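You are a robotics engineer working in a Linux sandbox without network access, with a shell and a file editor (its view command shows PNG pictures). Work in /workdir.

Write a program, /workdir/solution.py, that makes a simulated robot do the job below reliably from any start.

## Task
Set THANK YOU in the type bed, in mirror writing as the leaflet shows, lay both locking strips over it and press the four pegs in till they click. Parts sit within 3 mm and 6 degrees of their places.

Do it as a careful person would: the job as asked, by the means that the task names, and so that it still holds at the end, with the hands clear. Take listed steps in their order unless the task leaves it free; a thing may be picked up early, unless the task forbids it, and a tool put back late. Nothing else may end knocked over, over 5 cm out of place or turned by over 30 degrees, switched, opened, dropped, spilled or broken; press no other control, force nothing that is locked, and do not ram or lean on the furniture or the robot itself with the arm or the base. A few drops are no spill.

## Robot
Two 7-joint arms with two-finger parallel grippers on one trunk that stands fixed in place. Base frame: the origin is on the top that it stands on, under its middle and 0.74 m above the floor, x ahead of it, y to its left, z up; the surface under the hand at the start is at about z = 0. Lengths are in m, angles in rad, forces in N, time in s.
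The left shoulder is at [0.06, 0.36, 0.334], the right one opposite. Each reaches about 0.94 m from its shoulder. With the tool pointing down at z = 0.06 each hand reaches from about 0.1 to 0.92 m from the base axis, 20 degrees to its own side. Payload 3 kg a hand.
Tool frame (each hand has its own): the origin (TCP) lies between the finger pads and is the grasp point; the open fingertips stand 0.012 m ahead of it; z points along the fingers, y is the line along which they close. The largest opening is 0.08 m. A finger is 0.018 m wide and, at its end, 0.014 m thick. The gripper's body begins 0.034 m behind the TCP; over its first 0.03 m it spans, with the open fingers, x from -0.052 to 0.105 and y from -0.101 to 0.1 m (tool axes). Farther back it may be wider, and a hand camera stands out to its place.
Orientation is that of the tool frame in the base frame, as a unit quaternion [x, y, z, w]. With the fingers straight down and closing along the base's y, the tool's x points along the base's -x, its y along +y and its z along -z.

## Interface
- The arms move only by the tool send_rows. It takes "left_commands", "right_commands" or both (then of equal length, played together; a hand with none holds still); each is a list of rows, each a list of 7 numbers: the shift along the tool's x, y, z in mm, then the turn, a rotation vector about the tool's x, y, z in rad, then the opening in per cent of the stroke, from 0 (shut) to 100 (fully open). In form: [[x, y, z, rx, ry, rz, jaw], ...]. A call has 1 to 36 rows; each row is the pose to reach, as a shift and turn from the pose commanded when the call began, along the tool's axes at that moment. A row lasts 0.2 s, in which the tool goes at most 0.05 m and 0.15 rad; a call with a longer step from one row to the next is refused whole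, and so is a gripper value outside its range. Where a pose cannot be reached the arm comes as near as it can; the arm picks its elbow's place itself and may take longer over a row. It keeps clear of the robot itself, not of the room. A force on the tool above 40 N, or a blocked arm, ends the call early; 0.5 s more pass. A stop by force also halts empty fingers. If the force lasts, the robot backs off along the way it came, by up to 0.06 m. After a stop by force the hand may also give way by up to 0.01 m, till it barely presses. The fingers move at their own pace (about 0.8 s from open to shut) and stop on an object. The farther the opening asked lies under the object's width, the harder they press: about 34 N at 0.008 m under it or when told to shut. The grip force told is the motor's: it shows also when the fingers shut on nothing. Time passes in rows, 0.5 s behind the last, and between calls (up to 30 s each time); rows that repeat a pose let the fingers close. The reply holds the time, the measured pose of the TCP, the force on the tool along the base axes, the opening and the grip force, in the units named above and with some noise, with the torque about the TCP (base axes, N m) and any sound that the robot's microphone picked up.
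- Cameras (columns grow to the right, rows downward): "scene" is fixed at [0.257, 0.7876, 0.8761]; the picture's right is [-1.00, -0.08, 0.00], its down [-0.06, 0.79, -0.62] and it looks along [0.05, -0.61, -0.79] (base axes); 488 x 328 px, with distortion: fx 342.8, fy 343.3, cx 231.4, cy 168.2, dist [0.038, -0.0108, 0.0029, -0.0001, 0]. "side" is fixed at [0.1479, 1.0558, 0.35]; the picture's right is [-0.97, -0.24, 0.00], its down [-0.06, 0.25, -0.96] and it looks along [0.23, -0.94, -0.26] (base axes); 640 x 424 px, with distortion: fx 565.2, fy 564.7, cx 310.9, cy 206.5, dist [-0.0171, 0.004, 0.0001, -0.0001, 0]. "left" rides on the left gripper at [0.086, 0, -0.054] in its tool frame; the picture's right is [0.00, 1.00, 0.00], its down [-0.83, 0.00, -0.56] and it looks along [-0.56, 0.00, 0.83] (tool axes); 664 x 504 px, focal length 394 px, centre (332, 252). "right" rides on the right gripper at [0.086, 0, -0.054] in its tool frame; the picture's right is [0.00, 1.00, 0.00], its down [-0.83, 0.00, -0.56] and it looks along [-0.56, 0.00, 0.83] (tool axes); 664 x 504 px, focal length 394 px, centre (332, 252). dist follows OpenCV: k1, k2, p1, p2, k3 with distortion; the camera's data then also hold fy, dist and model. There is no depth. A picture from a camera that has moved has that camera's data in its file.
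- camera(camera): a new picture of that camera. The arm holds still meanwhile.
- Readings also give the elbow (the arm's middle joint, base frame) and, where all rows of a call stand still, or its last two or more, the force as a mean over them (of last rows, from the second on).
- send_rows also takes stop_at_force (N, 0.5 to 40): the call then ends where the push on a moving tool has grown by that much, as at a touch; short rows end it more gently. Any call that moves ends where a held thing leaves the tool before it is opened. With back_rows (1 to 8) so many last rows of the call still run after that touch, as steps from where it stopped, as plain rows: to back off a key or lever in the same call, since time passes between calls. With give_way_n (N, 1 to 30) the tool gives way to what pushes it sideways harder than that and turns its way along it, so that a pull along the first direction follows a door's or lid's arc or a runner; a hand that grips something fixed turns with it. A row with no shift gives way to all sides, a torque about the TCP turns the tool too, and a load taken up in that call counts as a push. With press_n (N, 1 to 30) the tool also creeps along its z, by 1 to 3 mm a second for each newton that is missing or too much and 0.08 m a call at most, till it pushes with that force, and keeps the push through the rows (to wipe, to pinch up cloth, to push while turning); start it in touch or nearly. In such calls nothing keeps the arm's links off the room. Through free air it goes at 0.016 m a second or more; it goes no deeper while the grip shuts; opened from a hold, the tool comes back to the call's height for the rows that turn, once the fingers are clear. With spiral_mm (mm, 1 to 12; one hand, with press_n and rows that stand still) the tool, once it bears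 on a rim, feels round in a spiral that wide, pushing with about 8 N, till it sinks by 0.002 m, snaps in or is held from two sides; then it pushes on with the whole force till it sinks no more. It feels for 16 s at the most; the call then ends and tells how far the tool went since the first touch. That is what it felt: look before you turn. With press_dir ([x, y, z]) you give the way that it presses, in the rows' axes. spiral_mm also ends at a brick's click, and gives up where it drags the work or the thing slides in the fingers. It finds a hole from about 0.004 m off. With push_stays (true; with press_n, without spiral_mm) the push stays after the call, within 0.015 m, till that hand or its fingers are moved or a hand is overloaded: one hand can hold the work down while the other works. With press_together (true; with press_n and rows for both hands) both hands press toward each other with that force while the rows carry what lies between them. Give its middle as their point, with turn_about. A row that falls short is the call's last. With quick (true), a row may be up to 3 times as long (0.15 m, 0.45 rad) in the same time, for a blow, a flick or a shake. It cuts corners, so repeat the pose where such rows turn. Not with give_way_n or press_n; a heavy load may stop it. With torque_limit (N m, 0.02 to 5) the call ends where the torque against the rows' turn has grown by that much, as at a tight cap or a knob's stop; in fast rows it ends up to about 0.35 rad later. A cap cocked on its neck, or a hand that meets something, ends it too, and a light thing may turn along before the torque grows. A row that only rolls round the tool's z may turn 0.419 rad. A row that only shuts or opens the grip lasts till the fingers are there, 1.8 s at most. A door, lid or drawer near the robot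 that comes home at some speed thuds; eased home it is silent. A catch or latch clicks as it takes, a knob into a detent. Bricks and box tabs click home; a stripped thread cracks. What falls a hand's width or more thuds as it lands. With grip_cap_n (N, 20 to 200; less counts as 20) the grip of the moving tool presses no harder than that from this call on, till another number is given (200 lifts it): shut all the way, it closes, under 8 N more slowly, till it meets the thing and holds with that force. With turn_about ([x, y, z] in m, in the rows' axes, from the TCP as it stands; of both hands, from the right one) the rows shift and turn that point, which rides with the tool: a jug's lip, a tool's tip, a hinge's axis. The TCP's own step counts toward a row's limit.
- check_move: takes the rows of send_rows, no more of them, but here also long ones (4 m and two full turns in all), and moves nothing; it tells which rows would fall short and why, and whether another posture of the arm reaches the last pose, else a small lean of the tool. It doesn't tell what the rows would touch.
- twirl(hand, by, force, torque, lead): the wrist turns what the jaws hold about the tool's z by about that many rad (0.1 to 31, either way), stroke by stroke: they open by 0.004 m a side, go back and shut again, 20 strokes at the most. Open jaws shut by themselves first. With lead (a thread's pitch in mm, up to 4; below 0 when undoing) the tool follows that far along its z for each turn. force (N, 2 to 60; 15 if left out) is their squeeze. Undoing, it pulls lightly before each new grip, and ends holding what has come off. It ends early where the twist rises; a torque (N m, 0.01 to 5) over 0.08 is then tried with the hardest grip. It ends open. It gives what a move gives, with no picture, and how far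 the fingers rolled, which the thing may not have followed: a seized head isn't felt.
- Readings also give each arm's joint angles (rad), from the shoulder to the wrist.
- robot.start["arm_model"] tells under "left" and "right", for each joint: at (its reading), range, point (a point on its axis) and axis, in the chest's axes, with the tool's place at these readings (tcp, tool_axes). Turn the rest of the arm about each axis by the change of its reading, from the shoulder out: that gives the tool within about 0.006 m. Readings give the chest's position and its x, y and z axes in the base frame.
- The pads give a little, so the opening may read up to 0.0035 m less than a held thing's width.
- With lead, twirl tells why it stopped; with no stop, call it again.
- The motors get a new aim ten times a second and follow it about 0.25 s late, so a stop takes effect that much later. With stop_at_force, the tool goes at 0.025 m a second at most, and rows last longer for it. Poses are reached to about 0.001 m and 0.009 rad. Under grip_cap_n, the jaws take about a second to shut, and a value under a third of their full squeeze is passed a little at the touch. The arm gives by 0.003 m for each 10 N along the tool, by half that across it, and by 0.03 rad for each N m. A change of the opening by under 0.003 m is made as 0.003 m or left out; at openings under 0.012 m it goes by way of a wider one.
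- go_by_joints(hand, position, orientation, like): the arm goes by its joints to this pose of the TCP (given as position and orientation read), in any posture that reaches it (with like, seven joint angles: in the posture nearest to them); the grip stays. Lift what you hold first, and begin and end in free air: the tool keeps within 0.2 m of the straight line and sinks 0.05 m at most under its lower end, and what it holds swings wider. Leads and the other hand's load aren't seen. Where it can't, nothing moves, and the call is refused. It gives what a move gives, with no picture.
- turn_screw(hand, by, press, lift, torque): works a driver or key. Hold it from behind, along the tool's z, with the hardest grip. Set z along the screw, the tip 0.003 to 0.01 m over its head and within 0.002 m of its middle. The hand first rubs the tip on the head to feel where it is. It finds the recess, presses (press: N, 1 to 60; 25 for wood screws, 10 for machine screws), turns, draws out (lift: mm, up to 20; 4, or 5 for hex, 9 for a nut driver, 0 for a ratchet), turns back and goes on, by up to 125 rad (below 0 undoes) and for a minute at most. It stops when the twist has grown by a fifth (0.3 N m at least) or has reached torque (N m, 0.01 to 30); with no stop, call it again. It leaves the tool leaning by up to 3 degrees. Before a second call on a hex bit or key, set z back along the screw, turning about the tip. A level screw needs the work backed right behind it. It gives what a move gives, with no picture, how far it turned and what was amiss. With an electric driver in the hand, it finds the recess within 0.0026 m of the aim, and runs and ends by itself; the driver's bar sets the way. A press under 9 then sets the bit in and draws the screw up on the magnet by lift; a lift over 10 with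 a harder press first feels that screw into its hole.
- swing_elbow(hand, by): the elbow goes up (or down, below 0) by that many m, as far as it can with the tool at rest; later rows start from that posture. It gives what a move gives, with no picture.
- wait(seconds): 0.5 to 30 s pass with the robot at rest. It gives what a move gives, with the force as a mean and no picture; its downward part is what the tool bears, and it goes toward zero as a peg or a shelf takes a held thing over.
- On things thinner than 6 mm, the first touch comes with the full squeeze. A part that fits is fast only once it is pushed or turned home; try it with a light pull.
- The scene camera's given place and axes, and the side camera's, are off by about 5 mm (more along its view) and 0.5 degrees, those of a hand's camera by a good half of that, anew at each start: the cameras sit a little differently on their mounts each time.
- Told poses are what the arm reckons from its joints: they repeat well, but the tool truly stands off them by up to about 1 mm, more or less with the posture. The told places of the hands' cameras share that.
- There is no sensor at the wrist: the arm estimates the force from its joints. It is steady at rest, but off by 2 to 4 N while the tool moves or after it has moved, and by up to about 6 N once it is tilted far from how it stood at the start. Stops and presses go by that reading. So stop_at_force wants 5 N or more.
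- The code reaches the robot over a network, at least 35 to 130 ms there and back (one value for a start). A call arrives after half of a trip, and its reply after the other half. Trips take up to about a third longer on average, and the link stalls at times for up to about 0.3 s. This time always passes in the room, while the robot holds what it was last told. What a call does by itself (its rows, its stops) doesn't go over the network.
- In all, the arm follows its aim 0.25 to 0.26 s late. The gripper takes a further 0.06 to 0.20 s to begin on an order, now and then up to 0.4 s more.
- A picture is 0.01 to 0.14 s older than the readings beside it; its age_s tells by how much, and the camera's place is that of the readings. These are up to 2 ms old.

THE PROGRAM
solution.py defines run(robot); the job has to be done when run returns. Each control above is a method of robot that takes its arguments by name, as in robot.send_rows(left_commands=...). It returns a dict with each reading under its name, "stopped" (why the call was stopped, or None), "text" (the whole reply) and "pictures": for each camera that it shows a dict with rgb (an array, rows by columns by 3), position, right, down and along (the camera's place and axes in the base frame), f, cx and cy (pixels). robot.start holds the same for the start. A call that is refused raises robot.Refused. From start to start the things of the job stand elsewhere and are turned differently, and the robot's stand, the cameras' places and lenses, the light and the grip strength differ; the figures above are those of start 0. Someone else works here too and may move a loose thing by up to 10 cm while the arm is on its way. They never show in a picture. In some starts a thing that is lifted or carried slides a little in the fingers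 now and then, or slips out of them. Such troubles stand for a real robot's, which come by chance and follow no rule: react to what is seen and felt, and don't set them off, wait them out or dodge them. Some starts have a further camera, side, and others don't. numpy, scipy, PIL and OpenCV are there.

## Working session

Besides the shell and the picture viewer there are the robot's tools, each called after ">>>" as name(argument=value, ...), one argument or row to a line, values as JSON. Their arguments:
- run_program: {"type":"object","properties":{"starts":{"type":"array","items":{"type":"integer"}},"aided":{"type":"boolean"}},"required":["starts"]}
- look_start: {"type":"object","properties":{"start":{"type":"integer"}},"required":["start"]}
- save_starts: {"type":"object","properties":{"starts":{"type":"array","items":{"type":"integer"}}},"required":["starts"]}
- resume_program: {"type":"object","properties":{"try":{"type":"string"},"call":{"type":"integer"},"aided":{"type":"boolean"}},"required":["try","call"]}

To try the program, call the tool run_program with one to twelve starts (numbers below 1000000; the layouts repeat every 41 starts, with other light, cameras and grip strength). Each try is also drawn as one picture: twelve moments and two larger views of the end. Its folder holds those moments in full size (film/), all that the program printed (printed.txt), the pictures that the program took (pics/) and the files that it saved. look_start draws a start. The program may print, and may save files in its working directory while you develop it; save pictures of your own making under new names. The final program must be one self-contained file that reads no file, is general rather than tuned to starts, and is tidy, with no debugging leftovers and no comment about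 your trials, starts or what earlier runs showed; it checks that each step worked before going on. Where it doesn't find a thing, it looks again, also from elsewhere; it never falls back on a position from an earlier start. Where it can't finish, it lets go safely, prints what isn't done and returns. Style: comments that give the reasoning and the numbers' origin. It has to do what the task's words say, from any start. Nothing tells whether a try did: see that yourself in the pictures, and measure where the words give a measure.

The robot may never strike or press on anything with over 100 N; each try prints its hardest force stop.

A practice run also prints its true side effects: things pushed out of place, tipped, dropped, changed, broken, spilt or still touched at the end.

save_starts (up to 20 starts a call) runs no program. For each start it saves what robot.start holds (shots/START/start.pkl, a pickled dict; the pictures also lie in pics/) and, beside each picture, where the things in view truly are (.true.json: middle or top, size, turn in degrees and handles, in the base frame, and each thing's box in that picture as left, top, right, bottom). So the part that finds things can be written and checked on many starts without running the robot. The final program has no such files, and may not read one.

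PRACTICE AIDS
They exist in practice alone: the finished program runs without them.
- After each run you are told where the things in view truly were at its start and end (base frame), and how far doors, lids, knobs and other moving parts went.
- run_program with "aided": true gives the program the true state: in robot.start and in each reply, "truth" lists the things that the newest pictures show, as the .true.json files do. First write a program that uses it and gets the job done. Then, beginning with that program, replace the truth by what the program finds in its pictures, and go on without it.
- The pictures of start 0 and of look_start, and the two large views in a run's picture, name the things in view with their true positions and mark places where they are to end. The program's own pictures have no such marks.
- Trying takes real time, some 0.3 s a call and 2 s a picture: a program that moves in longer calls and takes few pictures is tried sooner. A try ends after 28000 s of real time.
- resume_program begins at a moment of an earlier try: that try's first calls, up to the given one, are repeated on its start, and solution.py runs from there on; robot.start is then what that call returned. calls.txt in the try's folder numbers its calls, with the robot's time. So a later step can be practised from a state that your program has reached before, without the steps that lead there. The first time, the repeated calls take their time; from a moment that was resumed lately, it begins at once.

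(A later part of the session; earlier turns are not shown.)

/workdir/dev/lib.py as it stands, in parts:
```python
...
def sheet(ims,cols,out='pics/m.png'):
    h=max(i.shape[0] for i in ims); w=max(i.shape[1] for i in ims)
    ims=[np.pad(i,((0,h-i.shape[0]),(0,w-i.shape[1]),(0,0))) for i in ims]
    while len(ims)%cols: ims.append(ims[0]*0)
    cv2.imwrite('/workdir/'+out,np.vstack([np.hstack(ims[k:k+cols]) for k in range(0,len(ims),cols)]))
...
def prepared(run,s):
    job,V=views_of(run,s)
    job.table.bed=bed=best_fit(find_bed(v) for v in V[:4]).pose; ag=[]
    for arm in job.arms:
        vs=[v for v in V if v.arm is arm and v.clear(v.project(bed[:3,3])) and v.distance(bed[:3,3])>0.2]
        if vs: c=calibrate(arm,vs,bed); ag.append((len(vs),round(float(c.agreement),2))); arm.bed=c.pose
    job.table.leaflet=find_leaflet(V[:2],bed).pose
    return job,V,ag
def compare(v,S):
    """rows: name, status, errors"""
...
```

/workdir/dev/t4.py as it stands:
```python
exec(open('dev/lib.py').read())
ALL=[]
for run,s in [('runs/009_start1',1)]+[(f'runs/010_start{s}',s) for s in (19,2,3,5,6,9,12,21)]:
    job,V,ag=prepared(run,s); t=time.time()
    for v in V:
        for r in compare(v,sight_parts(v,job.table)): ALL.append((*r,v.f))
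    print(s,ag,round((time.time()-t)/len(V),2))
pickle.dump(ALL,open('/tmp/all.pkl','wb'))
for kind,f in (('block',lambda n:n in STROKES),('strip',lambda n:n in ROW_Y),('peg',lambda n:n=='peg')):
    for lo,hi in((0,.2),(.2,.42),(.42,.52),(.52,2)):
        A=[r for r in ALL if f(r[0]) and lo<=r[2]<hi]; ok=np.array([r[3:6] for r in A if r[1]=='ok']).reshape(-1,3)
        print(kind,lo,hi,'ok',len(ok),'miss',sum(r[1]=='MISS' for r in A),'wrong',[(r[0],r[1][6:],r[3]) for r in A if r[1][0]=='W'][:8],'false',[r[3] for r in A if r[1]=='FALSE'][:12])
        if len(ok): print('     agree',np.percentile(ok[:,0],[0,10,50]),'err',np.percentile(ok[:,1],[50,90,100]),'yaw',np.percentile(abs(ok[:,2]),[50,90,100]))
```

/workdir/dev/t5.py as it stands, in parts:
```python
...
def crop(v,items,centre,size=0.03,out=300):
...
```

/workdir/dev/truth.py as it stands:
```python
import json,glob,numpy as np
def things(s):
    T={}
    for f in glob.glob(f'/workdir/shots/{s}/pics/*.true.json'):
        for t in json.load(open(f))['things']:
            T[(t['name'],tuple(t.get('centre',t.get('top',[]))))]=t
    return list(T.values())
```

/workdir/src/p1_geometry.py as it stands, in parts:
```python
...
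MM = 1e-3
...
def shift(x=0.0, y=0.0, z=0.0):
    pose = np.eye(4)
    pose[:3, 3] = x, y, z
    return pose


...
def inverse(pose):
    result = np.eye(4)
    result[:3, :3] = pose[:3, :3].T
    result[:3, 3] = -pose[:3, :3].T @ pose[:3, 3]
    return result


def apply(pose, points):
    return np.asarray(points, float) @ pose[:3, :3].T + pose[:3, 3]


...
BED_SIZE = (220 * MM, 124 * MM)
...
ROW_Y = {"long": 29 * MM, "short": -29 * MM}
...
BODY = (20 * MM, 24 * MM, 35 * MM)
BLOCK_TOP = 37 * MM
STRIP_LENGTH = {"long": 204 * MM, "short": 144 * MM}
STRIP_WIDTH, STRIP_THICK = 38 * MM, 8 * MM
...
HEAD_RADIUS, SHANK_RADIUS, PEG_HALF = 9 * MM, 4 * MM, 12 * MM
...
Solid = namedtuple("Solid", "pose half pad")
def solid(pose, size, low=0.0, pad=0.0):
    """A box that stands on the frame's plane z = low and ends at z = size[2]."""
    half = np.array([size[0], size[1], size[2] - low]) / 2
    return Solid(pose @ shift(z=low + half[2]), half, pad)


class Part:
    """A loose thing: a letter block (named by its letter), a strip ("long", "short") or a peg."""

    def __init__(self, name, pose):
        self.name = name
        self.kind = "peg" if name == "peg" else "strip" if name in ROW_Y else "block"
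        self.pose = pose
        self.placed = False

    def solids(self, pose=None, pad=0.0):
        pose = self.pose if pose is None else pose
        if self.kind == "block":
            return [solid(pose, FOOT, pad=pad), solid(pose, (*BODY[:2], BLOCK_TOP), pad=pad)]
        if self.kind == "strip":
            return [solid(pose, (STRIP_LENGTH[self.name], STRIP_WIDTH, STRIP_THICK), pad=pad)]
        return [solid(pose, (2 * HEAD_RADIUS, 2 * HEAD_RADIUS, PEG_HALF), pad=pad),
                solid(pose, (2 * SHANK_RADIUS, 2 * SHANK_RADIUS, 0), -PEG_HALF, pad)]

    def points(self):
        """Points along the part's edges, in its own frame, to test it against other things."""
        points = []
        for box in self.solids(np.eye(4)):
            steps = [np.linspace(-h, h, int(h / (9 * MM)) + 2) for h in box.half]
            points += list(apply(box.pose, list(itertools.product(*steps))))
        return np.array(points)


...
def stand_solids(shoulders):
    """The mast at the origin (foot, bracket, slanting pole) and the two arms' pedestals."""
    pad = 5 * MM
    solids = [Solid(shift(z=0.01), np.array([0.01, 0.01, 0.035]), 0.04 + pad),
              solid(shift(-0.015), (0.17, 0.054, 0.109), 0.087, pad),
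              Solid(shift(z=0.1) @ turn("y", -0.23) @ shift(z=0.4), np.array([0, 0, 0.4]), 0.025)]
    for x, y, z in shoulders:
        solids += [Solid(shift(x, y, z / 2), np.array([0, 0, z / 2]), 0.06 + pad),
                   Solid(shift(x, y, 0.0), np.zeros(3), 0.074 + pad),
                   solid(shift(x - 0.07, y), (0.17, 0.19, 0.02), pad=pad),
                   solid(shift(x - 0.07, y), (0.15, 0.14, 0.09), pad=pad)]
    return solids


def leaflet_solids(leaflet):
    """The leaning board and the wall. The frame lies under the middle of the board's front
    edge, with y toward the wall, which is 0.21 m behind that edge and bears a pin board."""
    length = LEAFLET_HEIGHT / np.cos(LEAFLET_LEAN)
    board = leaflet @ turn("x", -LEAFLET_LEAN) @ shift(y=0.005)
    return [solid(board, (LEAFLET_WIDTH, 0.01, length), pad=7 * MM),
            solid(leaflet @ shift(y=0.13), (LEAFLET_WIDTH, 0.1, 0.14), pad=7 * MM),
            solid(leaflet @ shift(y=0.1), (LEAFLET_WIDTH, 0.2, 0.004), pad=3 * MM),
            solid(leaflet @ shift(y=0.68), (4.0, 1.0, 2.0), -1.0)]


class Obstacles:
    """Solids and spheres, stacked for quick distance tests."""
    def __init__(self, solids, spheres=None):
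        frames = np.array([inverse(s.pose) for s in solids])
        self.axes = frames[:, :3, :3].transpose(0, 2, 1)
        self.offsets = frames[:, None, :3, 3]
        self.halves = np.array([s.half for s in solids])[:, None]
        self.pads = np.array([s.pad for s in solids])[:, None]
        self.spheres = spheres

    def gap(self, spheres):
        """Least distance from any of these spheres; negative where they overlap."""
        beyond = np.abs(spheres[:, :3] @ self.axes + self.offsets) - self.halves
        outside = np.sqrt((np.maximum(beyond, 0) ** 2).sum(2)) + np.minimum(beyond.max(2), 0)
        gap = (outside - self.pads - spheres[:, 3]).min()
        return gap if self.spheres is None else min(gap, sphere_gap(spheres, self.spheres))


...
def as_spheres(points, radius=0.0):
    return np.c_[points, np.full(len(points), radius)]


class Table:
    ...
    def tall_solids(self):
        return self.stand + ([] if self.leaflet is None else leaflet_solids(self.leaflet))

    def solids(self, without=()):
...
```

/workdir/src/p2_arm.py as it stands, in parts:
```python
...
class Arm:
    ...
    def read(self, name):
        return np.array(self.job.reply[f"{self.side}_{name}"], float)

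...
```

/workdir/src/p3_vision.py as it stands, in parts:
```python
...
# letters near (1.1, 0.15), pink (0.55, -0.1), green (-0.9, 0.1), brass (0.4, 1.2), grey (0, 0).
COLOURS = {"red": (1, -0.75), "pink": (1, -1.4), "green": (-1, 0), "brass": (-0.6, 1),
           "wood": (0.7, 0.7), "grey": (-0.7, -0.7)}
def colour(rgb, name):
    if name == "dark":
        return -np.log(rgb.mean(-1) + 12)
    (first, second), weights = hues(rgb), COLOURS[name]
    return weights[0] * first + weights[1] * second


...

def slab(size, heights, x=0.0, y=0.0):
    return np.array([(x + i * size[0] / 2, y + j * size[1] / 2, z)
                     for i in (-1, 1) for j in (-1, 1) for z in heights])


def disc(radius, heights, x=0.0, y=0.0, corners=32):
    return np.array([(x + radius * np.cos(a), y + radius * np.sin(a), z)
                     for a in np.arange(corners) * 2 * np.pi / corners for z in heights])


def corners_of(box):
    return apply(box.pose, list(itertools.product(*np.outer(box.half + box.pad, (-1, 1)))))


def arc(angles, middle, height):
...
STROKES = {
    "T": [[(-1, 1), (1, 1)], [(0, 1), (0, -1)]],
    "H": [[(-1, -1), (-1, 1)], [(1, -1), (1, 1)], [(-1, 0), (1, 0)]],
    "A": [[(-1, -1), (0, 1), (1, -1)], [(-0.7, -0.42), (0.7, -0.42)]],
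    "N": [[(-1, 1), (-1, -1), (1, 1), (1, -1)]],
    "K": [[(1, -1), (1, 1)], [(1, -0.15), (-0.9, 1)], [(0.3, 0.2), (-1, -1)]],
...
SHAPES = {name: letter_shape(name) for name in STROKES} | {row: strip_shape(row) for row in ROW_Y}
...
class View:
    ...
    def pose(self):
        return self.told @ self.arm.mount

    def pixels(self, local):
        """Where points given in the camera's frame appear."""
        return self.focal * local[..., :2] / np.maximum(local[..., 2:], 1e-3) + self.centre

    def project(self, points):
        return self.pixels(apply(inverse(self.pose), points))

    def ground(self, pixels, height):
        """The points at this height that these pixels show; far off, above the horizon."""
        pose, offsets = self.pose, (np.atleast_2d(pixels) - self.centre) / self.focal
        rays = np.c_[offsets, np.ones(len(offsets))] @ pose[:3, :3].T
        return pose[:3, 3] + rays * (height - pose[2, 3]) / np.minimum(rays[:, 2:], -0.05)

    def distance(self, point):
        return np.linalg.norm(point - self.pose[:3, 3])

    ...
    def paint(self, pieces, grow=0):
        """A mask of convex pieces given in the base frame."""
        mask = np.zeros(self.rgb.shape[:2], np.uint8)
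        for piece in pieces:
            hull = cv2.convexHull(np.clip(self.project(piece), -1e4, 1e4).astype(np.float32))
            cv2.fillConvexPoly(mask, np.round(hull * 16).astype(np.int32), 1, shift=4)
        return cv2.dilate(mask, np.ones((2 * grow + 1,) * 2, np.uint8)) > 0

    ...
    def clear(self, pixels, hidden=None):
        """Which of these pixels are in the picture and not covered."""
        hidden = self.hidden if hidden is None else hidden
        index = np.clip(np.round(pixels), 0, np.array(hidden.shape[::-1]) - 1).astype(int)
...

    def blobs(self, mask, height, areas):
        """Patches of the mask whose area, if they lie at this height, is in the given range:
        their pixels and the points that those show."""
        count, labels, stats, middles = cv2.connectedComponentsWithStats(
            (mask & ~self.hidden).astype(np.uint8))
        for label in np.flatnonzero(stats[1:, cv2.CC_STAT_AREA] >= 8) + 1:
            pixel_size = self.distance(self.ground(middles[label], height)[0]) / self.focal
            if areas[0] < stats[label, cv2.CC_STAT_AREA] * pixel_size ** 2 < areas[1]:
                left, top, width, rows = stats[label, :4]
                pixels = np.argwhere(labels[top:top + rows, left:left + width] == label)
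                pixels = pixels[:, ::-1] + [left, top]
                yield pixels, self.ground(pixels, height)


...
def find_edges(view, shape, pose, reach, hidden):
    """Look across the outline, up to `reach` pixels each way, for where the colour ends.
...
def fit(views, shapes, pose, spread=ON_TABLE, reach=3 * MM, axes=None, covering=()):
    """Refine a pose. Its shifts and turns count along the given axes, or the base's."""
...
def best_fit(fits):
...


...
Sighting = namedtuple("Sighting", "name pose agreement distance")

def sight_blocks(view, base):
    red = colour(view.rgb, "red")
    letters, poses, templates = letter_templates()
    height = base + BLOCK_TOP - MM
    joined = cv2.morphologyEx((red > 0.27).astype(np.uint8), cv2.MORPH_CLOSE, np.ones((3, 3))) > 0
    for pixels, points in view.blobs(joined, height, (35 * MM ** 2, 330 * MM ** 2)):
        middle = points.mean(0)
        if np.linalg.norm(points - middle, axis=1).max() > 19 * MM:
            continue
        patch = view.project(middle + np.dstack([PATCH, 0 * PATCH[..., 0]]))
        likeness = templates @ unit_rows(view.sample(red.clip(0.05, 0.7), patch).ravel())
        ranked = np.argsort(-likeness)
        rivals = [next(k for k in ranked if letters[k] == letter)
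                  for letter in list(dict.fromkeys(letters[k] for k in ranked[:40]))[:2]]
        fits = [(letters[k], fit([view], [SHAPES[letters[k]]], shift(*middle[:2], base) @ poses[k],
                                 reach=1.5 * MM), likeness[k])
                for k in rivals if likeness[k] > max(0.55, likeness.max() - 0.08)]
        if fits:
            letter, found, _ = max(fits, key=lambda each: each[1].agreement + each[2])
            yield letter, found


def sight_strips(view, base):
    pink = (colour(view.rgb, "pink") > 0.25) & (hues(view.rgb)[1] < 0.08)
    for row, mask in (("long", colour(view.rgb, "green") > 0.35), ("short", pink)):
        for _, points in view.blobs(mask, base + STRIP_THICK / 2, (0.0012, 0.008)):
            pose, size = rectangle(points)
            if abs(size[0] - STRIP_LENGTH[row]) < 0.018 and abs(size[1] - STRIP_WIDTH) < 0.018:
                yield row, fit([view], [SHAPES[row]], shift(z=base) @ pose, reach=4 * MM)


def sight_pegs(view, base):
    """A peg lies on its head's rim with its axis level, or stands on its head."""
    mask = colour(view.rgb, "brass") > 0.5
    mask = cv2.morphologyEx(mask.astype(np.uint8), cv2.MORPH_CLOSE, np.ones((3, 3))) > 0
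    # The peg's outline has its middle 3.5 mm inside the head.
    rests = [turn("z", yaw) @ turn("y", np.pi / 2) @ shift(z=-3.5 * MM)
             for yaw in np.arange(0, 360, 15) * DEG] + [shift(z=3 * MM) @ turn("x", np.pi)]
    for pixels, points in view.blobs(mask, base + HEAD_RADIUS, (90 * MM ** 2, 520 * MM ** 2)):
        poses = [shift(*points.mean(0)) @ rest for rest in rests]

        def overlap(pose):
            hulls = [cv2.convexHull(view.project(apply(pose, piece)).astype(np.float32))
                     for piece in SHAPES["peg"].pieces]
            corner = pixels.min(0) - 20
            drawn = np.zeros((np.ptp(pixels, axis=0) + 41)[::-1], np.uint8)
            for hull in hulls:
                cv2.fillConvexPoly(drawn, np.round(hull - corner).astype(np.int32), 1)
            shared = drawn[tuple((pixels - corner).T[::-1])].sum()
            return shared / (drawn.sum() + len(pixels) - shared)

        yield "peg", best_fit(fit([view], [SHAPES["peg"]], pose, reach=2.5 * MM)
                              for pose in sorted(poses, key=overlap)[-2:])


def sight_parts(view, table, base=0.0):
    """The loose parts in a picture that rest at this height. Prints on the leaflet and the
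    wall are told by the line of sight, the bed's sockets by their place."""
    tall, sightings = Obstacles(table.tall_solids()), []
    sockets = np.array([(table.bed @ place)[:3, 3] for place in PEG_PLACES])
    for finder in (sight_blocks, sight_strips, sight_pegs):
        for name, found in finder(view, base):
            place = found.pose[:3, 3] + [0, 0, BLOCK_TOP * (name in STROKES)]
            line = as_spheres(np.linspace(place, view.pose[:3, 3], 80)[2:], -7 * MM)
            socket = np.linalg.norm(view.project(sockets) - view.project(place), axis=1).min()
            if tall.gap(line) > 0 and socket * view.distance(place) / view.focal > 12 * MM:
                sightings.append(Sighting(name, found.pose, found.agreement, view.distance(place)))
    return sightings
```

View /workdir/pics/m.png

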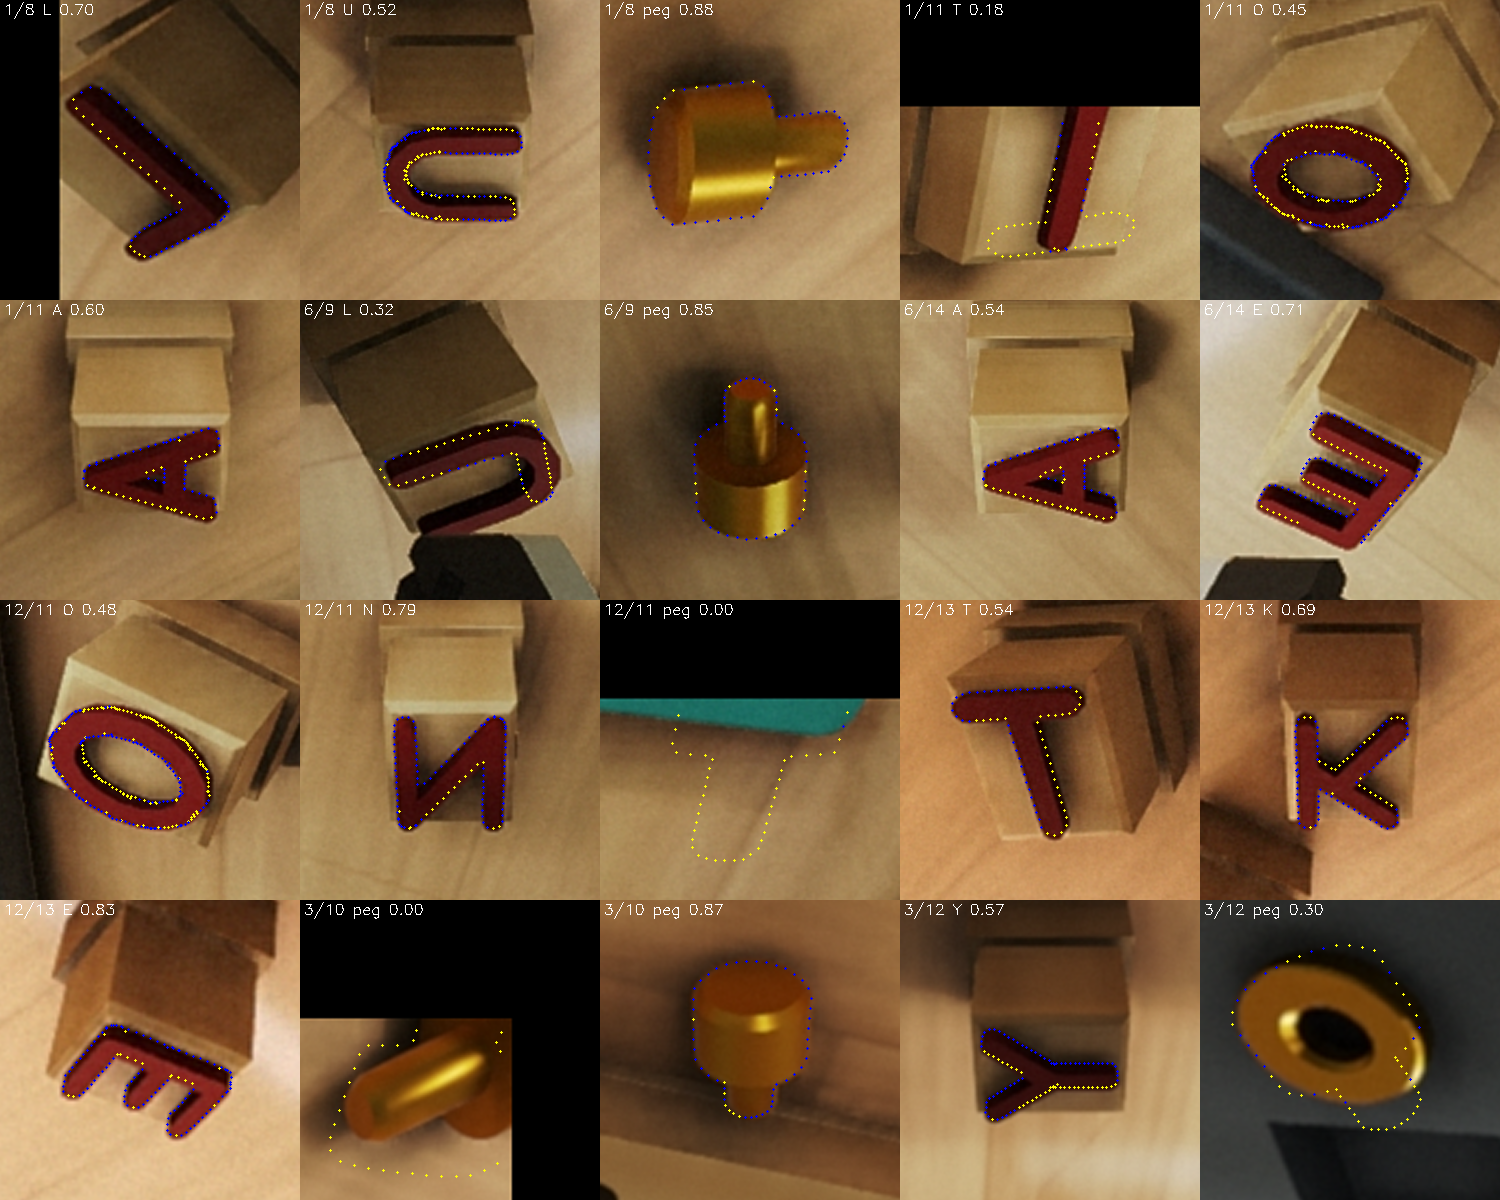

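```bash
cd /workdir && cat > dev/t6.py <<'E'
exec(open('dev/lib.py').read())
D=[]
for run,s in [('runs/009_start1',1)]+[(f'runs/010_start{s}',s) for s in (2,3,5,6,9,12,21)]:
    job,V,ag=prepared(run,s)
    for v in V:
        for x in sight_parts(v,job.table):
            if x.distance<0.2 and x.name in STROKES and x.agreement>0.44 and v.clear(v.project(apply(x.pose,slab((0.022,0.026),[0.037])))).all(): D.append((v,x))
print(len(D))
def shape(letter,top,r,hx,hy,low=35):
    return Shape("red", [np.vstack([disc(r*MM, (low*MM, top*MM), *np.array([hx,hy])*MM * end, 12) for end in ends]) for line in STROKES[letter] for ends in zip(line, line[1:])])
def score(p,verbose=False):
    out=[]
    for v,x in D:
        sh=shape(x.name,*p); f=fit([v],[sh],x.pose,reach=1.5*MM)
        loc=inverse(v.pose)@f.pose; pt,n,e,fo=find_edges(v,sh,loc,3,v.hidden)
        m=((v.pixels(apply(loc,pt))-e)*n).sum(1)[fo]*x.distance/v.focal*1000
        out.append((x.name,f.agreement,np.sqrt(np.mean(np.minimum(m**2,0.5))),m.mean()))
    if verbose:
        for L in STROKES: print(L,np.array([o[1:] for o in out if o[0]==L]).mean(0),sum(o[0]==L for o in out))
    return np.array([o[1:] for o in out]).mean(0)
for p in [(37,1.55,6.7,8.7),(38,1.55,6.7,8.7),(38,1.7,6.7,8.7),(38,1.6,6.7,8.7),(38,1.6,6.5,8.5),(38,1.6,6.9,8.9),(38.5,1.6,6.7,8.7),(37.5,1.7,6.7,8.7),(38,1.5,6.7,8.7),(38,1.6,6.7,8.7,34)]: print(p,score(p))
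score((38,1.6,6.7,8.7),True)
E
python dev/t6.py
```

```text
35
(37, 1.55, 6.7, 8.7) [ 0.688  0.335 -0.236]
(38, 1.55, 6.7, 8.7) [0.93  0.165 0.007]
(38, 1.7, 6.7, 8.7) [0.863 0.212 0.127]
(38, 1.6, 6.7, 8.7) [0.923 0.166 0.047]
(38, 1.6, 6.5, 8.5) [ 0.902  0.193 -0.009]
(38, 1.6, 6.9, 8.9) [0.8   0.243 0.098]
(38.5, 1.6, 6.7, 8.7) [0.796 0.246 0.15 ]
(37.5, 1.7, 6.7, 8.7) [0.915 0.179 0.009]
(38, 1.5, 6.7, 8.7) [ 0.924  0.171 -0.037]
(38, 1.6, 6.7, 8.7, 34) [0.646 0.281 0.14 ]
T [0.832 0.222 0.139] 5
H [0.989 0.118 0.016] 4
A [0.862 0.205 0.042] 5
N [0.986 0.121 0.06 ] 6
K [0.894 0.179 0.083] 4
Y [0.944 0.144 0.058] 3
O [ 0.906  0.205 -0.067] 2
U [ 0.943  0.162 -0.012] 3
E [0.982 0.171 0.107] 1
L [ 0.965  0.133 -0.066] 2
```

```bash
cd /workdir && sed -i 's/^BLOCK_TOP = 37 \* MM/BLOCK_TOP = 38 * MM/' src/p1_geometry.py && cat > dev/t7.py <<'E'
__name__='x'
exec(open('dev/t5.py').read())
ims=[]
for run,s in [('runs/009_start1',1)]+[(f'runs/010_start{s}',s) for s in (2,3,5,6,9,12,21)]:
    job,V,ag=prepared(run,s)
    for v in V[2:]:
        S=sight_parts(v,job.table)
        for t in v.P['truth']:
            if 'peg' not in t['name']: continue
            c=np.array(t['centre'])
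            if v.distance(c)>0.5 or not v.clear(v.project(c+slab((0.03,0.03),[0]))).all(): continue
            x=[x for x in S if x.name=='peg' and np.linalg.norm(x.pose[:2,3]-c[:2])<0.015]
            if not x or x[0].agreement<0.7: ims.append(crop(v,[([SHAPES['peg']],x[0].pose,f'{s}/{v.f[-7:-4]} {x[0].agreement:.2f} d{x[0].distance:.2f}')] if x else [([],np.eye(4),f'{s}/{v.f[-7:-4]} miss')],c,0.03,200))
print(len(ims)); sheet(ims[:28],7)
E
python dev/t7.py
```

```text
22
```

View /workdir/pics/m.png

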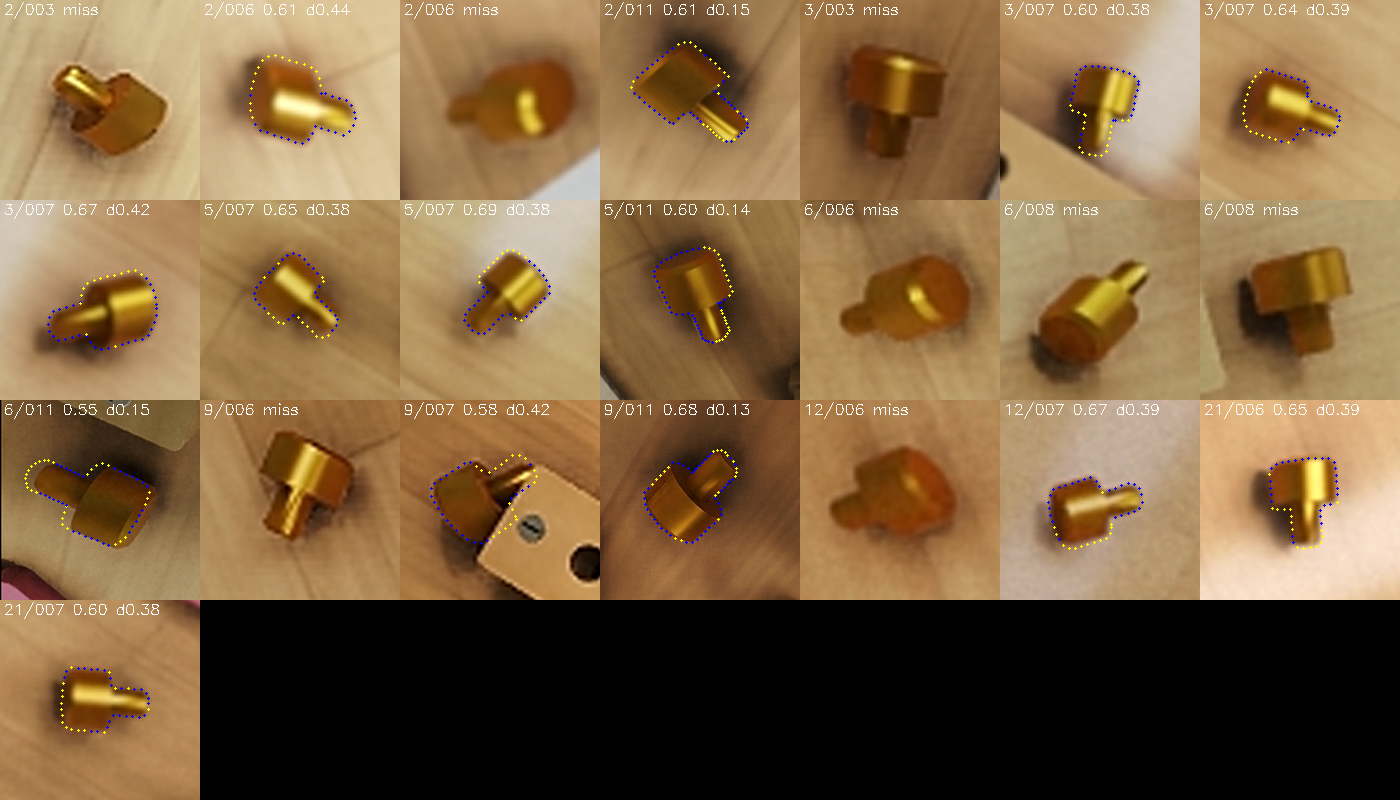

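```bash
cd /workdir && python - <<'E'
import re
s=open('src/p3_vision.py').read()
s=s.replace("""            pixel_size = self.distance(self.ground(middles[label], height)[0]) / self.focal
            if areas[0] < stats[label, cv2.CC_STAT_AREA] * pixel_size ** 2 < areas[1]:""","""            distance = self.distance(self.ground(middles[label], height)[0])
            # A pixel near the picture's rim takes in a smaller angle.
            pixel_area = self.focal / np.linalg.norm([*middles[label] - self.centre, self.focal]) ** 3
            if areas[0] < stats[label, cv2.CC_STAT_AREA] * pixel_area * distance ** 2 < areas[1]:""")
open('src/p3_vision.py','w').write(s)
E
cat > dev/t8.py <<'E'
exec(open('dev/lib.py').read())
D=[]
for run,s in [('runs/009_start1',1)]+[(f'runs/010_start{s}',s) for s in (2,3,5,6,9,12,21)]:
    job,V,ag=prepared(run,s)
    for v in V[2:]:
        S=sight_parts(v,job.table)
        for t in v.P['truth']:
            if 'peg' not in t['name']: continue
            c=np.array(t['centre'])
            if v.distance(c)>0.5 or not v.clear(v.project(c+slab((0.03,0.03),[0]))).all(): continue
            x=[x for x in S if x.name=='peg' and np.linalg.norm(x.pose[:2,3]-c[:2])<0.015]
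            if x: D.append((v,x[0]))
            else: print('miss',v.f)
print(len(D))
for w in [(-0.6,1),(-0.3,1),(0,1),(0.3,1),(0.6,1)]:
    COLOURS['brass']=w
    a=np.array([(x.distance,fit([v],[SHAPES['peg']],x.pose,reach=2.5*MM).agreement) for v,x in D])
    inn=[];out=[]
    for v,x in D:
        m=v.paint([apply(x.pose,p) for p in SHAPES['peg'].pieces]); c=colour(v.rgb,'brass')
        ring=v.paint([apply(x.pose,p) for p in SHAPES['peg'].pieces],12)&~v.paint([apply(x.pose,p) for p in SHAPES['peg'].pieces],3)
        inn.append(np.percentile(c[m],25)); out.append(np.percentile(c[ring],90))
    print(w,np.percentile(a[a[:,0]<0.2,1],[0,10,50]),np.percentile(a[a[:,0]>0.2,1],[0,10,50]),'in',np.percentile(inn,[0,10,50]),'out',np.percentile(out,[50,90,100]))
E
python dev/t8.py
```

```text
90
(-0.6, 1) [0.548 0.631 0.792] [0.533 0.653 0.867] in [0.213 0.372 0.54 ] out [0.28  0.333 0.357]
(-0.3, 1) [0.532 0.684 0.829] [0.578 0.718 0.87 ] in [0.33  0.486 0.661] out [0.358 0.412 0.453]
(0, 1) [0.548 0.685 0.837] [0.578 0.723 0.91 ] in [0.429 0.574 0.806] out [0.446 0.511 0.559]
(0.3, 1) [0.548 0.653 0.857] [0.578 0.763 0.914] in [0.503 0.651 0.945] out [0.529 0.62  0.667]
(0.6, 1) [0.548 0.672 0.876] [0.622 0.784 0.932] in [0.571 0.737 1.065] out [0.612 0.717 0.775]
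```

```bash
cd /workdir && cat runs/008_start0/calls.txt | cut -c1-260 | tail -22; cat runs/008_start0/printed.txt | tail -20 | cut -c1-600; ls runs/011_start21; head -c 1500 runs/011_start21/log.txt; python - <<'E'
import sys; sys.path.insert(0,'dev')
from truth import things
import collections
c=collections.Counter()
for s in range(41):
    for t in things(s): c[t['name']]+=1
print(c)
for s in (0,1,2,19):
    print(s,[(t['name'],t.get('centre'),t.get('size')) for t in things(s) if not any(w in t['name'] for w in ('block','peg','strip'))])
E
```

```text
47 52.5 s send_rows
48 53.5 s send_rows
49 54.4 s send_rows
50 55.9 s send_rows
51 56.8 s send_rows
52 57.8 s send_rows
53 59.6 s send_rows
54 60.8 s send_rows
55 61.8 s send_rows
56 63.2 s send_rows
57 64.2 s send_rows
58 65.1 s send_rows
59 67.0 s send_rows
60 68.2 s send_rows
61 69.2 s send_rows
62 69.3 s camera
63 70.2 s send_rows
64 75.4 s send_rows
65 75.5 s camera
66 77.0 s send_rows
67 78.2 s send_rows
68 78.3 s camera
left_grasp_force: 33.7
left_joint angles: [0.714, 0.229, 0.091, 2.827, -0.25, 0.087, -0.525]
left_elbow: [0.17, 0.2551, 0.6228]
right_position: [0.4503, -0.45, 0.3003]
right_orientation: [0.0, 1.0, 0.0, 0.0]
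right_contact_force: [-1.7, 1.7, 1.1]
right_mean force: [-1.77, 1.68, 1.3]
right_ft_torque: [-0.15, -0.03, -0.17]
right_grip_width: 0.08
right_grasp_force: 0.1
right_joint angles: [-0.087, -0.415, -0.136, 2.583, -0.066, 0.97, -0.175]
right_elbow: [0.0071, -0.367, 0.656]
left joints allow a turn about the tool's z of: [3.84, -3.665]
the left tool went since the first touch: [0.0006, 0.0018, -0.0087]
chest position: [0.0002, -0.0, 0.3341]
chest axes: [[1.0, 0.0, 0.0], [0.0, 1.0, 0.0], [0.0, 0.0, 1.0]]
stopped in row 5 (left hand): it sank and bears again, or is held from two sides; the commanded pose is now the measured one
[ 0.29 -1.01 40.5 ]
move left [0.2885 0.0908 0.0405] err [ 0.   0.  -0.1] 0.002 q [0.716, 0.23, 0.089, 2.827, -0.25, 0.087, -0.527] F [-0.3, -1.1, 0.5] w 0.0323 t 77.0
move left [0.2895 0.0911 0.1   ] err [-0.7  0.   0. ] 0.0036 q [0.585, -0.019, 0.286, 2.871, 0.016, 0.291, -0.712] F [-0.5, -2.5, -1.0] w 0.0323 t 78.2
calls.txt
film
film.png
log.txt
pics
printed.txt
solution.py
v001.pkl
v002.pkl
[0.33 0.3  0.04] [0.13 0.36 0.04] [-0.  0.  0.] 2 {'stopped': None, 'right hand would fall short': "row 12, 13, 14, 15, 16, 17, 18, 19, 20, 21, 22, 23, 24, 25, 26, 27, 28, 29, 30 (row 12: the arm would meet the robot's body; short by 0.009 m and 0.0 rad; no clear posture reaches the last pose from here)"}
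   gaps [94, 87, 79, 72, 64, 57, 49, 42, 34, 27, 20, 12, 5, -2, -9, -17, -24, -31, -39, -46, -54, -61, -68, -74, -78, -75, -69, -71]
[0.2  0.1  0.04] [0.1  0.28 0.04] [-0.  0.  0.] 2 {'stopped': None, 'right hand would fall short': "row 16, 17, 18, 19, 20, 21, 22, 23, 24, 25, 26, 27, 28, 29, 30 (row 16: the arm would meet the robot's body; short by 0.004 m and 0.0 rad; no clear posture reaches the last pose from here)"}
   gaps [61, 65, 70, 76, 78, 80, 82, 78, 71, 64, 57, 50, 43, 36, 28, 21, 15, 8, 1, -5, -11, -17, -23, -29, -34, -39, -43, -47]
[0.25 0.03 0.04] [0.05 0.03 0.04] [-0.  0.  0.] 2 {'stopped': None, 'right hand would fall short': "row 20, 21, 22, 23, 24, 25, 26, 27, 28, 29, 30 (row 20: the arm would meet the robot's body; short by 0.005 m and 0.0 rad; no clear posture reaches the last pose from here)"}
   gaps [54, 47, 40, 33, 26, 19, 12, 5, -2, -9, -16, -21, -22, -22, -22, -22, -22, -22, -22, -22, -22, -22, -22, -22, -26, -30, -30, -30]
[0.33 0.3  0.04] [0.13 0.36 0.04] [46.  0.  0.] 2 {'stopped': None, 'right hand would fall short': 'row 16, 17, 18, 19, 20, 21, 22, 23, 24, 25, 26, 27, 28, 29, 30 (row 16: the arm would meet the other arm; short by 0.008 m and 0.Counter({'locking peg': 164, 'letter t block': 41, 'letter h block': 41, 'letter a block': 41, 'letter n block': 41, 'letter k block': 41, 'long locking strip': 41, 'letter y block': 41, 'letter u block': 41, 'short locking strip': 41, 'letter o block': 40, 'leaflet': 40, 'letter l block': 19, 'letter e block': 16, 'carton of blank cards': 8})
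0 [('leaflet', [0.605, 0.252, 0.133], [0.42, 0.193, 0.265]), ('carton of blank cards', [0.64, -0.47, 0.035], [0.16, 0.115, 0.07])]
1 [('leaflet', [0.664, 0.2, 0.133], [0.42, 0.193, 0.265])]
2 [('leaflet', [0.604, 0.041, 0.133], [0.42, 0.193, 0.265])]
19 [('leaflet', [0.469, -0.136, 0.133], [0.42, 0.193, 0.265])]
```

```bash
cd /workdir && python - <<'E'
s=open('src/p1_geometry.py').read()
s=s.replace('''    def __init__(self, name, pose):
        self.name = name
        self.kind = "peg" if name == "peg" else "strip" if name in ROW_Y else "block"
        self.pose = pose
        self.placed = False
''','''    def __init__(self, name, pose, seen_from=np.inf):
        self.name = name
        self.kind = "peg" if name == "peg" else "strip" if name in ROW_Y else "block"
        self.pose = pose
        self.seen_from = seen_from   # the camera's distance when the pose was taken
        self.placed = False
        self.bad_grasps = []         # (arm, tool pose) that did not work where it lies
''')
s=s.replace('''        points = []
        for box in self.solids(np.eye(4)):
            steps = [np.linspace(-h, h, int(h / (9 * MM)) + 2) for h in box.half]
            points += list(apply(box.pose, list(itertools.product(*steps))))
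        return np.array(points)
''','''        if self.kind == "peg":
            return np.vstack([disc(HEAD_RADIUS, (0, PEG_HALF), corners=8),
                              disc(SHANK_RADIUS, [-PEG_HALF], corners=8)])
        points = []
        for box in self.solids(np.eye(4)):
            steps = [np.linspace(-h, h, int(h / (12 * MM)) + 2) for h in box.half]
            points += list(apply(box.pose, list(itertools.product(*steps))))
        return np.array(points)
''')
s=s.replace('''class Part:
''','''def slab(size, heights, x=0.0, y=0.0):
    """The corners of a box."""
    return np.array([(x + i * size[0] / 2, y + j * size[1] / 2, z)
                     for i in (-1, 1) for j in (-1, 1) for z in heights])


def disc(radius, heights, x=0.0, y=0.0, corners=32):
    """Points on the rims of a cylinder."""
    return np.array([(x + radius * np.cos(a), y + radius * np.sin(a), z)
                     for a in np.arange(corners) * 2 * np.pi / corners for z in heights])


class Part:
''')
s=s.replace('''    """The mast at the origin (foot, bracket, slanting pole) and the two arms' pedestals."""''','''    """The mast at the origin (foot, bracket, slanting pole) and the two arms' pedestals.
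    The robot will not let a hand within 0.09 m of a pedestal's axis."""''')
s=s.replace('''        solids += [Solid(shift(x, y, z / 2), np.array([0, 0, z / 2]), 0.06 + pad),
                   Solid(shift(x, y, 0.0), np.zeros(3), 0.074 + pad),
''','''        solids += [Solid(shift(x, y, z / 2), np.array([0, 0, z / 2]), 0.09 + pad),
                   Solid(shift(x, y, z), np.zeros(3), 0.105 + pad),
''')
s=s.replace('''    edge, with y toward the wall, which is 0.21 m behind that edge and bears a pin board."""''','''    edge, with y toward the wall, which is 0.21 m behind that edge and bears a pin board
    and, from 0.85 m up, a shelf."""''')
s=s.replace('''            solid(leaflet @ shift(y=0.68), (4.0, 1.0, 2.0), -1.0)]''','''            solid(leaflet @ shift(y=0.68), (4.0, 1.0, 2.0), -1.0),
            solid(leaflet @ shift(y=0.45), (4.0, 1.0, 2.0), 0.84)]''')
open('src/p1_geometry.py','w').write(s)

s=open('src/p3_vision.py').read()
a=s.index('def slab(size'); b=s.index('def corners_of')
s=s[:a]+s[b:]
s=s.replace('"brass": (-0.6, 1),','"brass": (0.2, 1),')
s=s.replace('''    mask = colour(view.rgb, "brass") > 0.5
''','''    brass = colour(view.rgb, "brass")
    mask = brass > np.median(brass[brass > 0.15]) + 0.27   # against the wood in this light
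''')
open('src/p3_vision.py','w').write(s)
E
python dev/t8.py 2>&1 | head -20; python dev/t4.py | tail -26
```

```text
90
(-0.6, 1) [0.6   0.686 0.796] [0.578 0.647 0.856] in [0.242 0.371 0.542] out [0.28  0.333 0.36 ]
(-0.3, 1) [0.583 0.703 0.829] [0.556 0.708 0.882] in [0.347 0.485 0.667] out [0.358 0.412 0.452]
(0, 1) [0.6   0.704 0.857] [0.643 0.756 0.909] in [0.432 0.572 0.802] out [0.446 0.511 0.558]
(0.3, 1) [0.6   0.703 0.885] [0.667 0.763 0.913] in [0.509 0.651 0.943] out [0.529 0.62  0.666]
(0.6, 1) [0.617 0.718 0.894] [0.652 0.78  0.932] in [0.584 0.734 1.065] out [0.612 0.717 0.775]
12 [(3, 0.94), (2, 0.92)] 0.08
21 [(3, 0.95), (3, 0.91)] 0.07
block 0 0.2 ok 44 miss 0 wrong [('H', 'peg', 0.36), ('U', 'T', 0.5), ('N', 'K', 0.71), ('U', 'L', 0.48)] false []
     agree [0.41  0.842 0.96 ] err [1.5  3.37 4.  ] yaw [  0.3    0.67 179.8 ]
block 0.2 0.42 ok 125 miss 0 wrong [('T', 'peg', 0.21), ('A', 'L', 0.41), ('Y', 'T', 0.4), ('T', 'N', 0.15), ('H', 'Y', 0.58), ('Y', 'K', 0.35), ('T', 'A', 0.5), ('K', 'Y', 0.58)] false [0.32, 1.0, 0.98, 0.41]
     agree [0.48 0.91 0.97] err [1.5 2.6 4.7] yaw [0.3  1.06 2.4 ]
block 0.42 0.52 ok 78 miss 1 wrong [('U', 'peg', 0.56), ('U', 'peg', 0.4), ('U', 'peg', 0.45), ('H', 'peg', 0.33), ('K', 'Y', 0.62), ('T', 'peg', 0.28), ('E', 'peg', 0.47), ('N', 'peg', 0.53)] false [1.0, 0.43, 0.93, 1.0]
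     agree [0.87 0.92 0.97] err [1.5  3.19 4.7 ] yaw [0.5  1.66 7.6 ]
block 0.52 2 ok 31 miss 37 wrong [('T', 'peg', 0.44), ('A', 'T', 0.5), ('K', 'peg', 0.38), ('H', 'peg', 0.38), ('T', 'peg', 0.45), ('H', 'peg', 0.48), ('A', 'Y', 0.59), ('K', 'peg', 0.41)] false [0.42, 1.0, 1.0, 0.47, 0.49, 1.0]
     agree [0.75 0.89 0.97] err [2.1 4.4 6.4] yaw [0.8 3.  9.5]
strip 0 0.2 ok 8 miss 0 wrong [] false []
     agree [0.46  0.488 0.51 ] err [ 9.2  11.87 12.5 ] yaw [0.3  0.46 0.6 ]
strip 0.2 0.42 ok 18 miss 0 wrong [] false []
     agree [0.5   0.737 0.89 ] err [1.9  2.62 8.2 ] yaw [0.4  0.56 0.7 ]
strip 0.42 0.52 ok 16 miss 0 wrong [] false [0.52]
     agree [0.53  0.595 0.77 ] err [2.25 4.75 8.9 ] yaw [0.4  0.55 0.7 ]
strip 0.52 2 ok 27 miss 1 wrong [] false []
     agree [0.68  0.796 0.87 ] err [2.1  3.62 5.9 ] yaw [0.3  0.54 0.9 ]
peg 0 0.2 ok 27 miss 0 wrong [] false [0.35, 0.25, 0.3, 0.3, 0.26, 0.37, 0.18, 0.3, 0.34]
     agree [0.   0.46 0.85] err [1.6  3.68 7.8 ] yaw [ 0.6  20.38 89.7 ]
peg 0.2 0.42 ok 46 miss 0 wrong [] false [0.45, 0.39, 0.38, 0.53, 0.31, 0.38, 0.22, 0.43, 0.25, 0.0, 0.31, 0.27]
     agree [0.43  0.765 0.91 ] err [1.7 4.1 7.2] yaw [ 0.8  2.5 85.7]
peg 0.42 0.52 ok 47 miss 0 wrong [] false [0.23, 0.29, 0.36, 0.27, 0.37, 0.34, 0.48, 0.0, 0.0, 0.55, 0.7, 0.4]
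     agree [0.    0.362 0.93 ] err [ 1.7   4.72 13.5 ] yaw [ 1.   75.32 89.7 ]
peg 0.52 2 ok 54 miss 0 wrong [] false [0.32, 0.39, 0.56, 0.45, 0.33, 0.61, 0.5, 0.43, 0.42, 0.48, 0.0, 0.47]
     agree [0.    0.628 0.93 ] err [ 2.2   7.07 10.9 ] yaw [ 2.4  46.89 84.  ]
```

```bash
cd /workdir && python - <<'E'
s=open('src/p3_vision.py').read()
s=s.replace('"brass": (0.2, 1),','"brass": (0, 1),').replace('brass[brass > 0.15]) + 0.27','brass[brass > 0.15]) + 0.25')
s=s.replace('''            if abs(size[0] - STRIP_LENGTH[row]) < 0.018 and abs(size[1] - STRIP_WIDTH) < 0.018:
                yield row, fit([view], [SHAPES[row]], shift(z=base) @ pose, reach=4 * MM)
''','''            missing = STRIP_LENGTH[row] - size[0]
            if -0.018 < missing < 0.45 * STRIP_LENGTH[row] and abs(size[1] - STRIP_WIDTH) < 0.018:
                # One end may be hidden or out of the picture.
                yield row, best_fit(fit([view], [SHAPES[row]], pose @ shift(x, 0, base), reach=4 * MM)
                                    for x in (0, -missing / 2, missing / 2))
''')
a=s.index('def sight_parts')
s=s[:a]+'''def in_plain_view(view, name, pose):
    """A part that is cut off may pass for another. Half of a strip is enough, though."""
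    points = apply(pose, np.vstack(SHAPES[name].pieces))
    return view.clear(view.project(points)).mean() > (0.45 if name in ROW_Y else 0.97)


def sight_parts(view, table):
    """The loose parts that a picture shows resting on the table. Prints on the leaflet and the
    wall are told by the line of sight, and so is what is in the bed."""
    tall, sightings = Obstacles(table.tall_solids()), []
    # True fits agree along over three quarters of the outline, a little less for shiny pegs.
    for finder, least in ((sight_blocks, 0.75), (sight_strips, 0.7), (sight_pegs, 0.6)):
        for name, found in finder(view):
            place = found.pose[:3, 3] + [0, 0, BLOCK_TOP * (name in STROKES)]
            line = as_spheres(np.linspace(place, view.pose[:3, 3], 80)[2:], -7 * MM)
            over_bed = apply(inverse(table.bed), view.ground(view.project(place), place[2] + 0.012))
            if (found.agreement > least and view.distance(place) < 0.52 and tall.gap(line) > 0
                    and in_plain_view(view, name, found.pose)
                    and (abs(over_bed[0, :2]) > np.array(BED_SIZE) / 2).any()):
                sightings.append(Sighting(name, found.pose, found.agreement, view.distance(place)))
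    return sightings
'''
s=s.replace('def sight_blocks(view, base):','def sight_blocks(view):').replace('height = base + BLOCK_TOP - MM','height = BLOCK_TOP - MM').replace('shift(*middle[:2], base) @ poses[k]','shift(*middle[:2]) @ poses[k]')
s=s.replace('def sight_strips(view, base):','def sight_strips(view):').replace('base + STRIP_THICK / 2','STRIP_THICK / 2').replace('pose @ shift(x, 0, base)','pose @ shift(x)')
s=s.replace('def sight_pegs(view, base):','def sight_pegs(view):').replace('base + HEAD_RADIUS','HEAD_RADIUS')
open('src/p3_vision.py','w').write(s)
E
python dev/t4.py | tail -24
```

```text
21 [(3, 0.94), (3, 0.9)] 0.1
block 0 0.2 ok 36 miss 0 wrong [] false []
     agree [0.83 0.9  0.96] err [1.45 3.4  3.6 ] yaw [0.2  0.65 1.7 ]
block 0.2 0.42 ok 121 miss 3 wrong [] false [1.0, 0.98]
     agree [0.86 0.91 0.97] err [1.5 2.6 4.7] yaw [0.3 1.  2.4]
block 0.42 0.52 ok 67 miss 2 wrong [] false [1.0, 0.93, 1.0]
     agree [0.86  0.926 0.97 ] err [1.6  3.04 4.7 ] yaw [0.5  1.74 7.6 ]
block 0.52 2 ok 2 miss 95 wrong [] false []
     agree [0.95  0.955 0.975] err [2.9  3.06 3.1 ] yaw [1.5  2.14 2.3 ]
strip 0 0.2 ok 3 miss 0 wrong [] false []
     agree [0.71  0.728 0.8  ] err [1.8  2.52 2.7 ] yaw [0.2  0.28 0.3 ]
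strip 0.2 0.42 ok 21 miss 0 wrong [] false []
     agree [0.75 0.82 0.92] err [1.8 2.5 2.9] yaw [0.4 0.6 0.9]
strip 0.42 0.52 ok 21 miss 1 wrong [] false []
     agree [0.72 0.75 0.9 ] err [2.1 2.9 3.5] yaw [0.3 0.5 0.6]
strip 0.52 2 ok 0 miss 26 wrong [] false []
peg 0 0.2 ok 22 miss 2 wrong [] false []
     agree [0.69  0.714 0.88 ] err [1.35 3.6  4.3 ] yaw [ 0.5   1.36 89.7 ]
peg 0.2 0.42 ok 42 miss 0 wrong [] false [0.64]
     agree [0.62  0.77  0.895] err [1.6  3.49 7.1 ] yaw [0.8  2.18 3.9 ]
peg 0.42 0.52 ok 37 miss 1 wrong [] false []
     agree [0.65 0.78 0.93] err [1.6  2.54 4.4 ] yaw [ 0.9 40.6 89.8]
peg 0.52 2 ok 2 miss 49 wrong [] false []
     agree [0.92  0.928 0.96 ] err [0.45 0.49 0.5 ] yaw [1.25 1.37 1.4 ]
```

```bash
cd /workdir && cat > dev/t7.py <<'E'
__name__='x'
exec(open('dev/t5.py').read())
ims=[];big=[]
for run,s in [('runs/009_start1',1)]+[(f'runs/010_start{s}',s) for s in (2,3,5,6,9,12,21)]:
    job,V,ag=prepared(run,s)
    for v in V:
        S=sight_parts(v,job.table)
        for r in compare(v,S):
            if r[0]=='peg' and (abs(r[5])>20 or r[1]=='FALSE'):
                x=min(S,key=lambda x:np.linalg.norm(x.pose[:2,3]-r[6][:2]))
                ims.append(crop(v,[([SHAPES['peg']],x.pose,f'{s}/{v.f[-7:-4]} {x.agreement:.2f} z{x.pose[2,2]:.1f} {r[6][2]:.3f}')],x.pose[:3,3],0.03,200))
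        if 'strip' in v.P['tag']:
            for n,f in sight_strips(v):
                if v.distance(f.pose[:3,3])<0.2: big.append(crop(v,[([SHAPES[n]],f.pose,f'{s}/{v.f[-7:-4]} {f.agreement:.2f}')],f.pose[:3,3],0.075,466))
print(len(ims),len(big)); sheet(ims[:7],7,'pics/a.png'); sheet(big[:3],3,'pics/b.png'); sheet([cv2.imread('pics/a.png'),cv2.imread('pics/b.png')],1)
E
python dev/t7.py
```

```text
6 7
```

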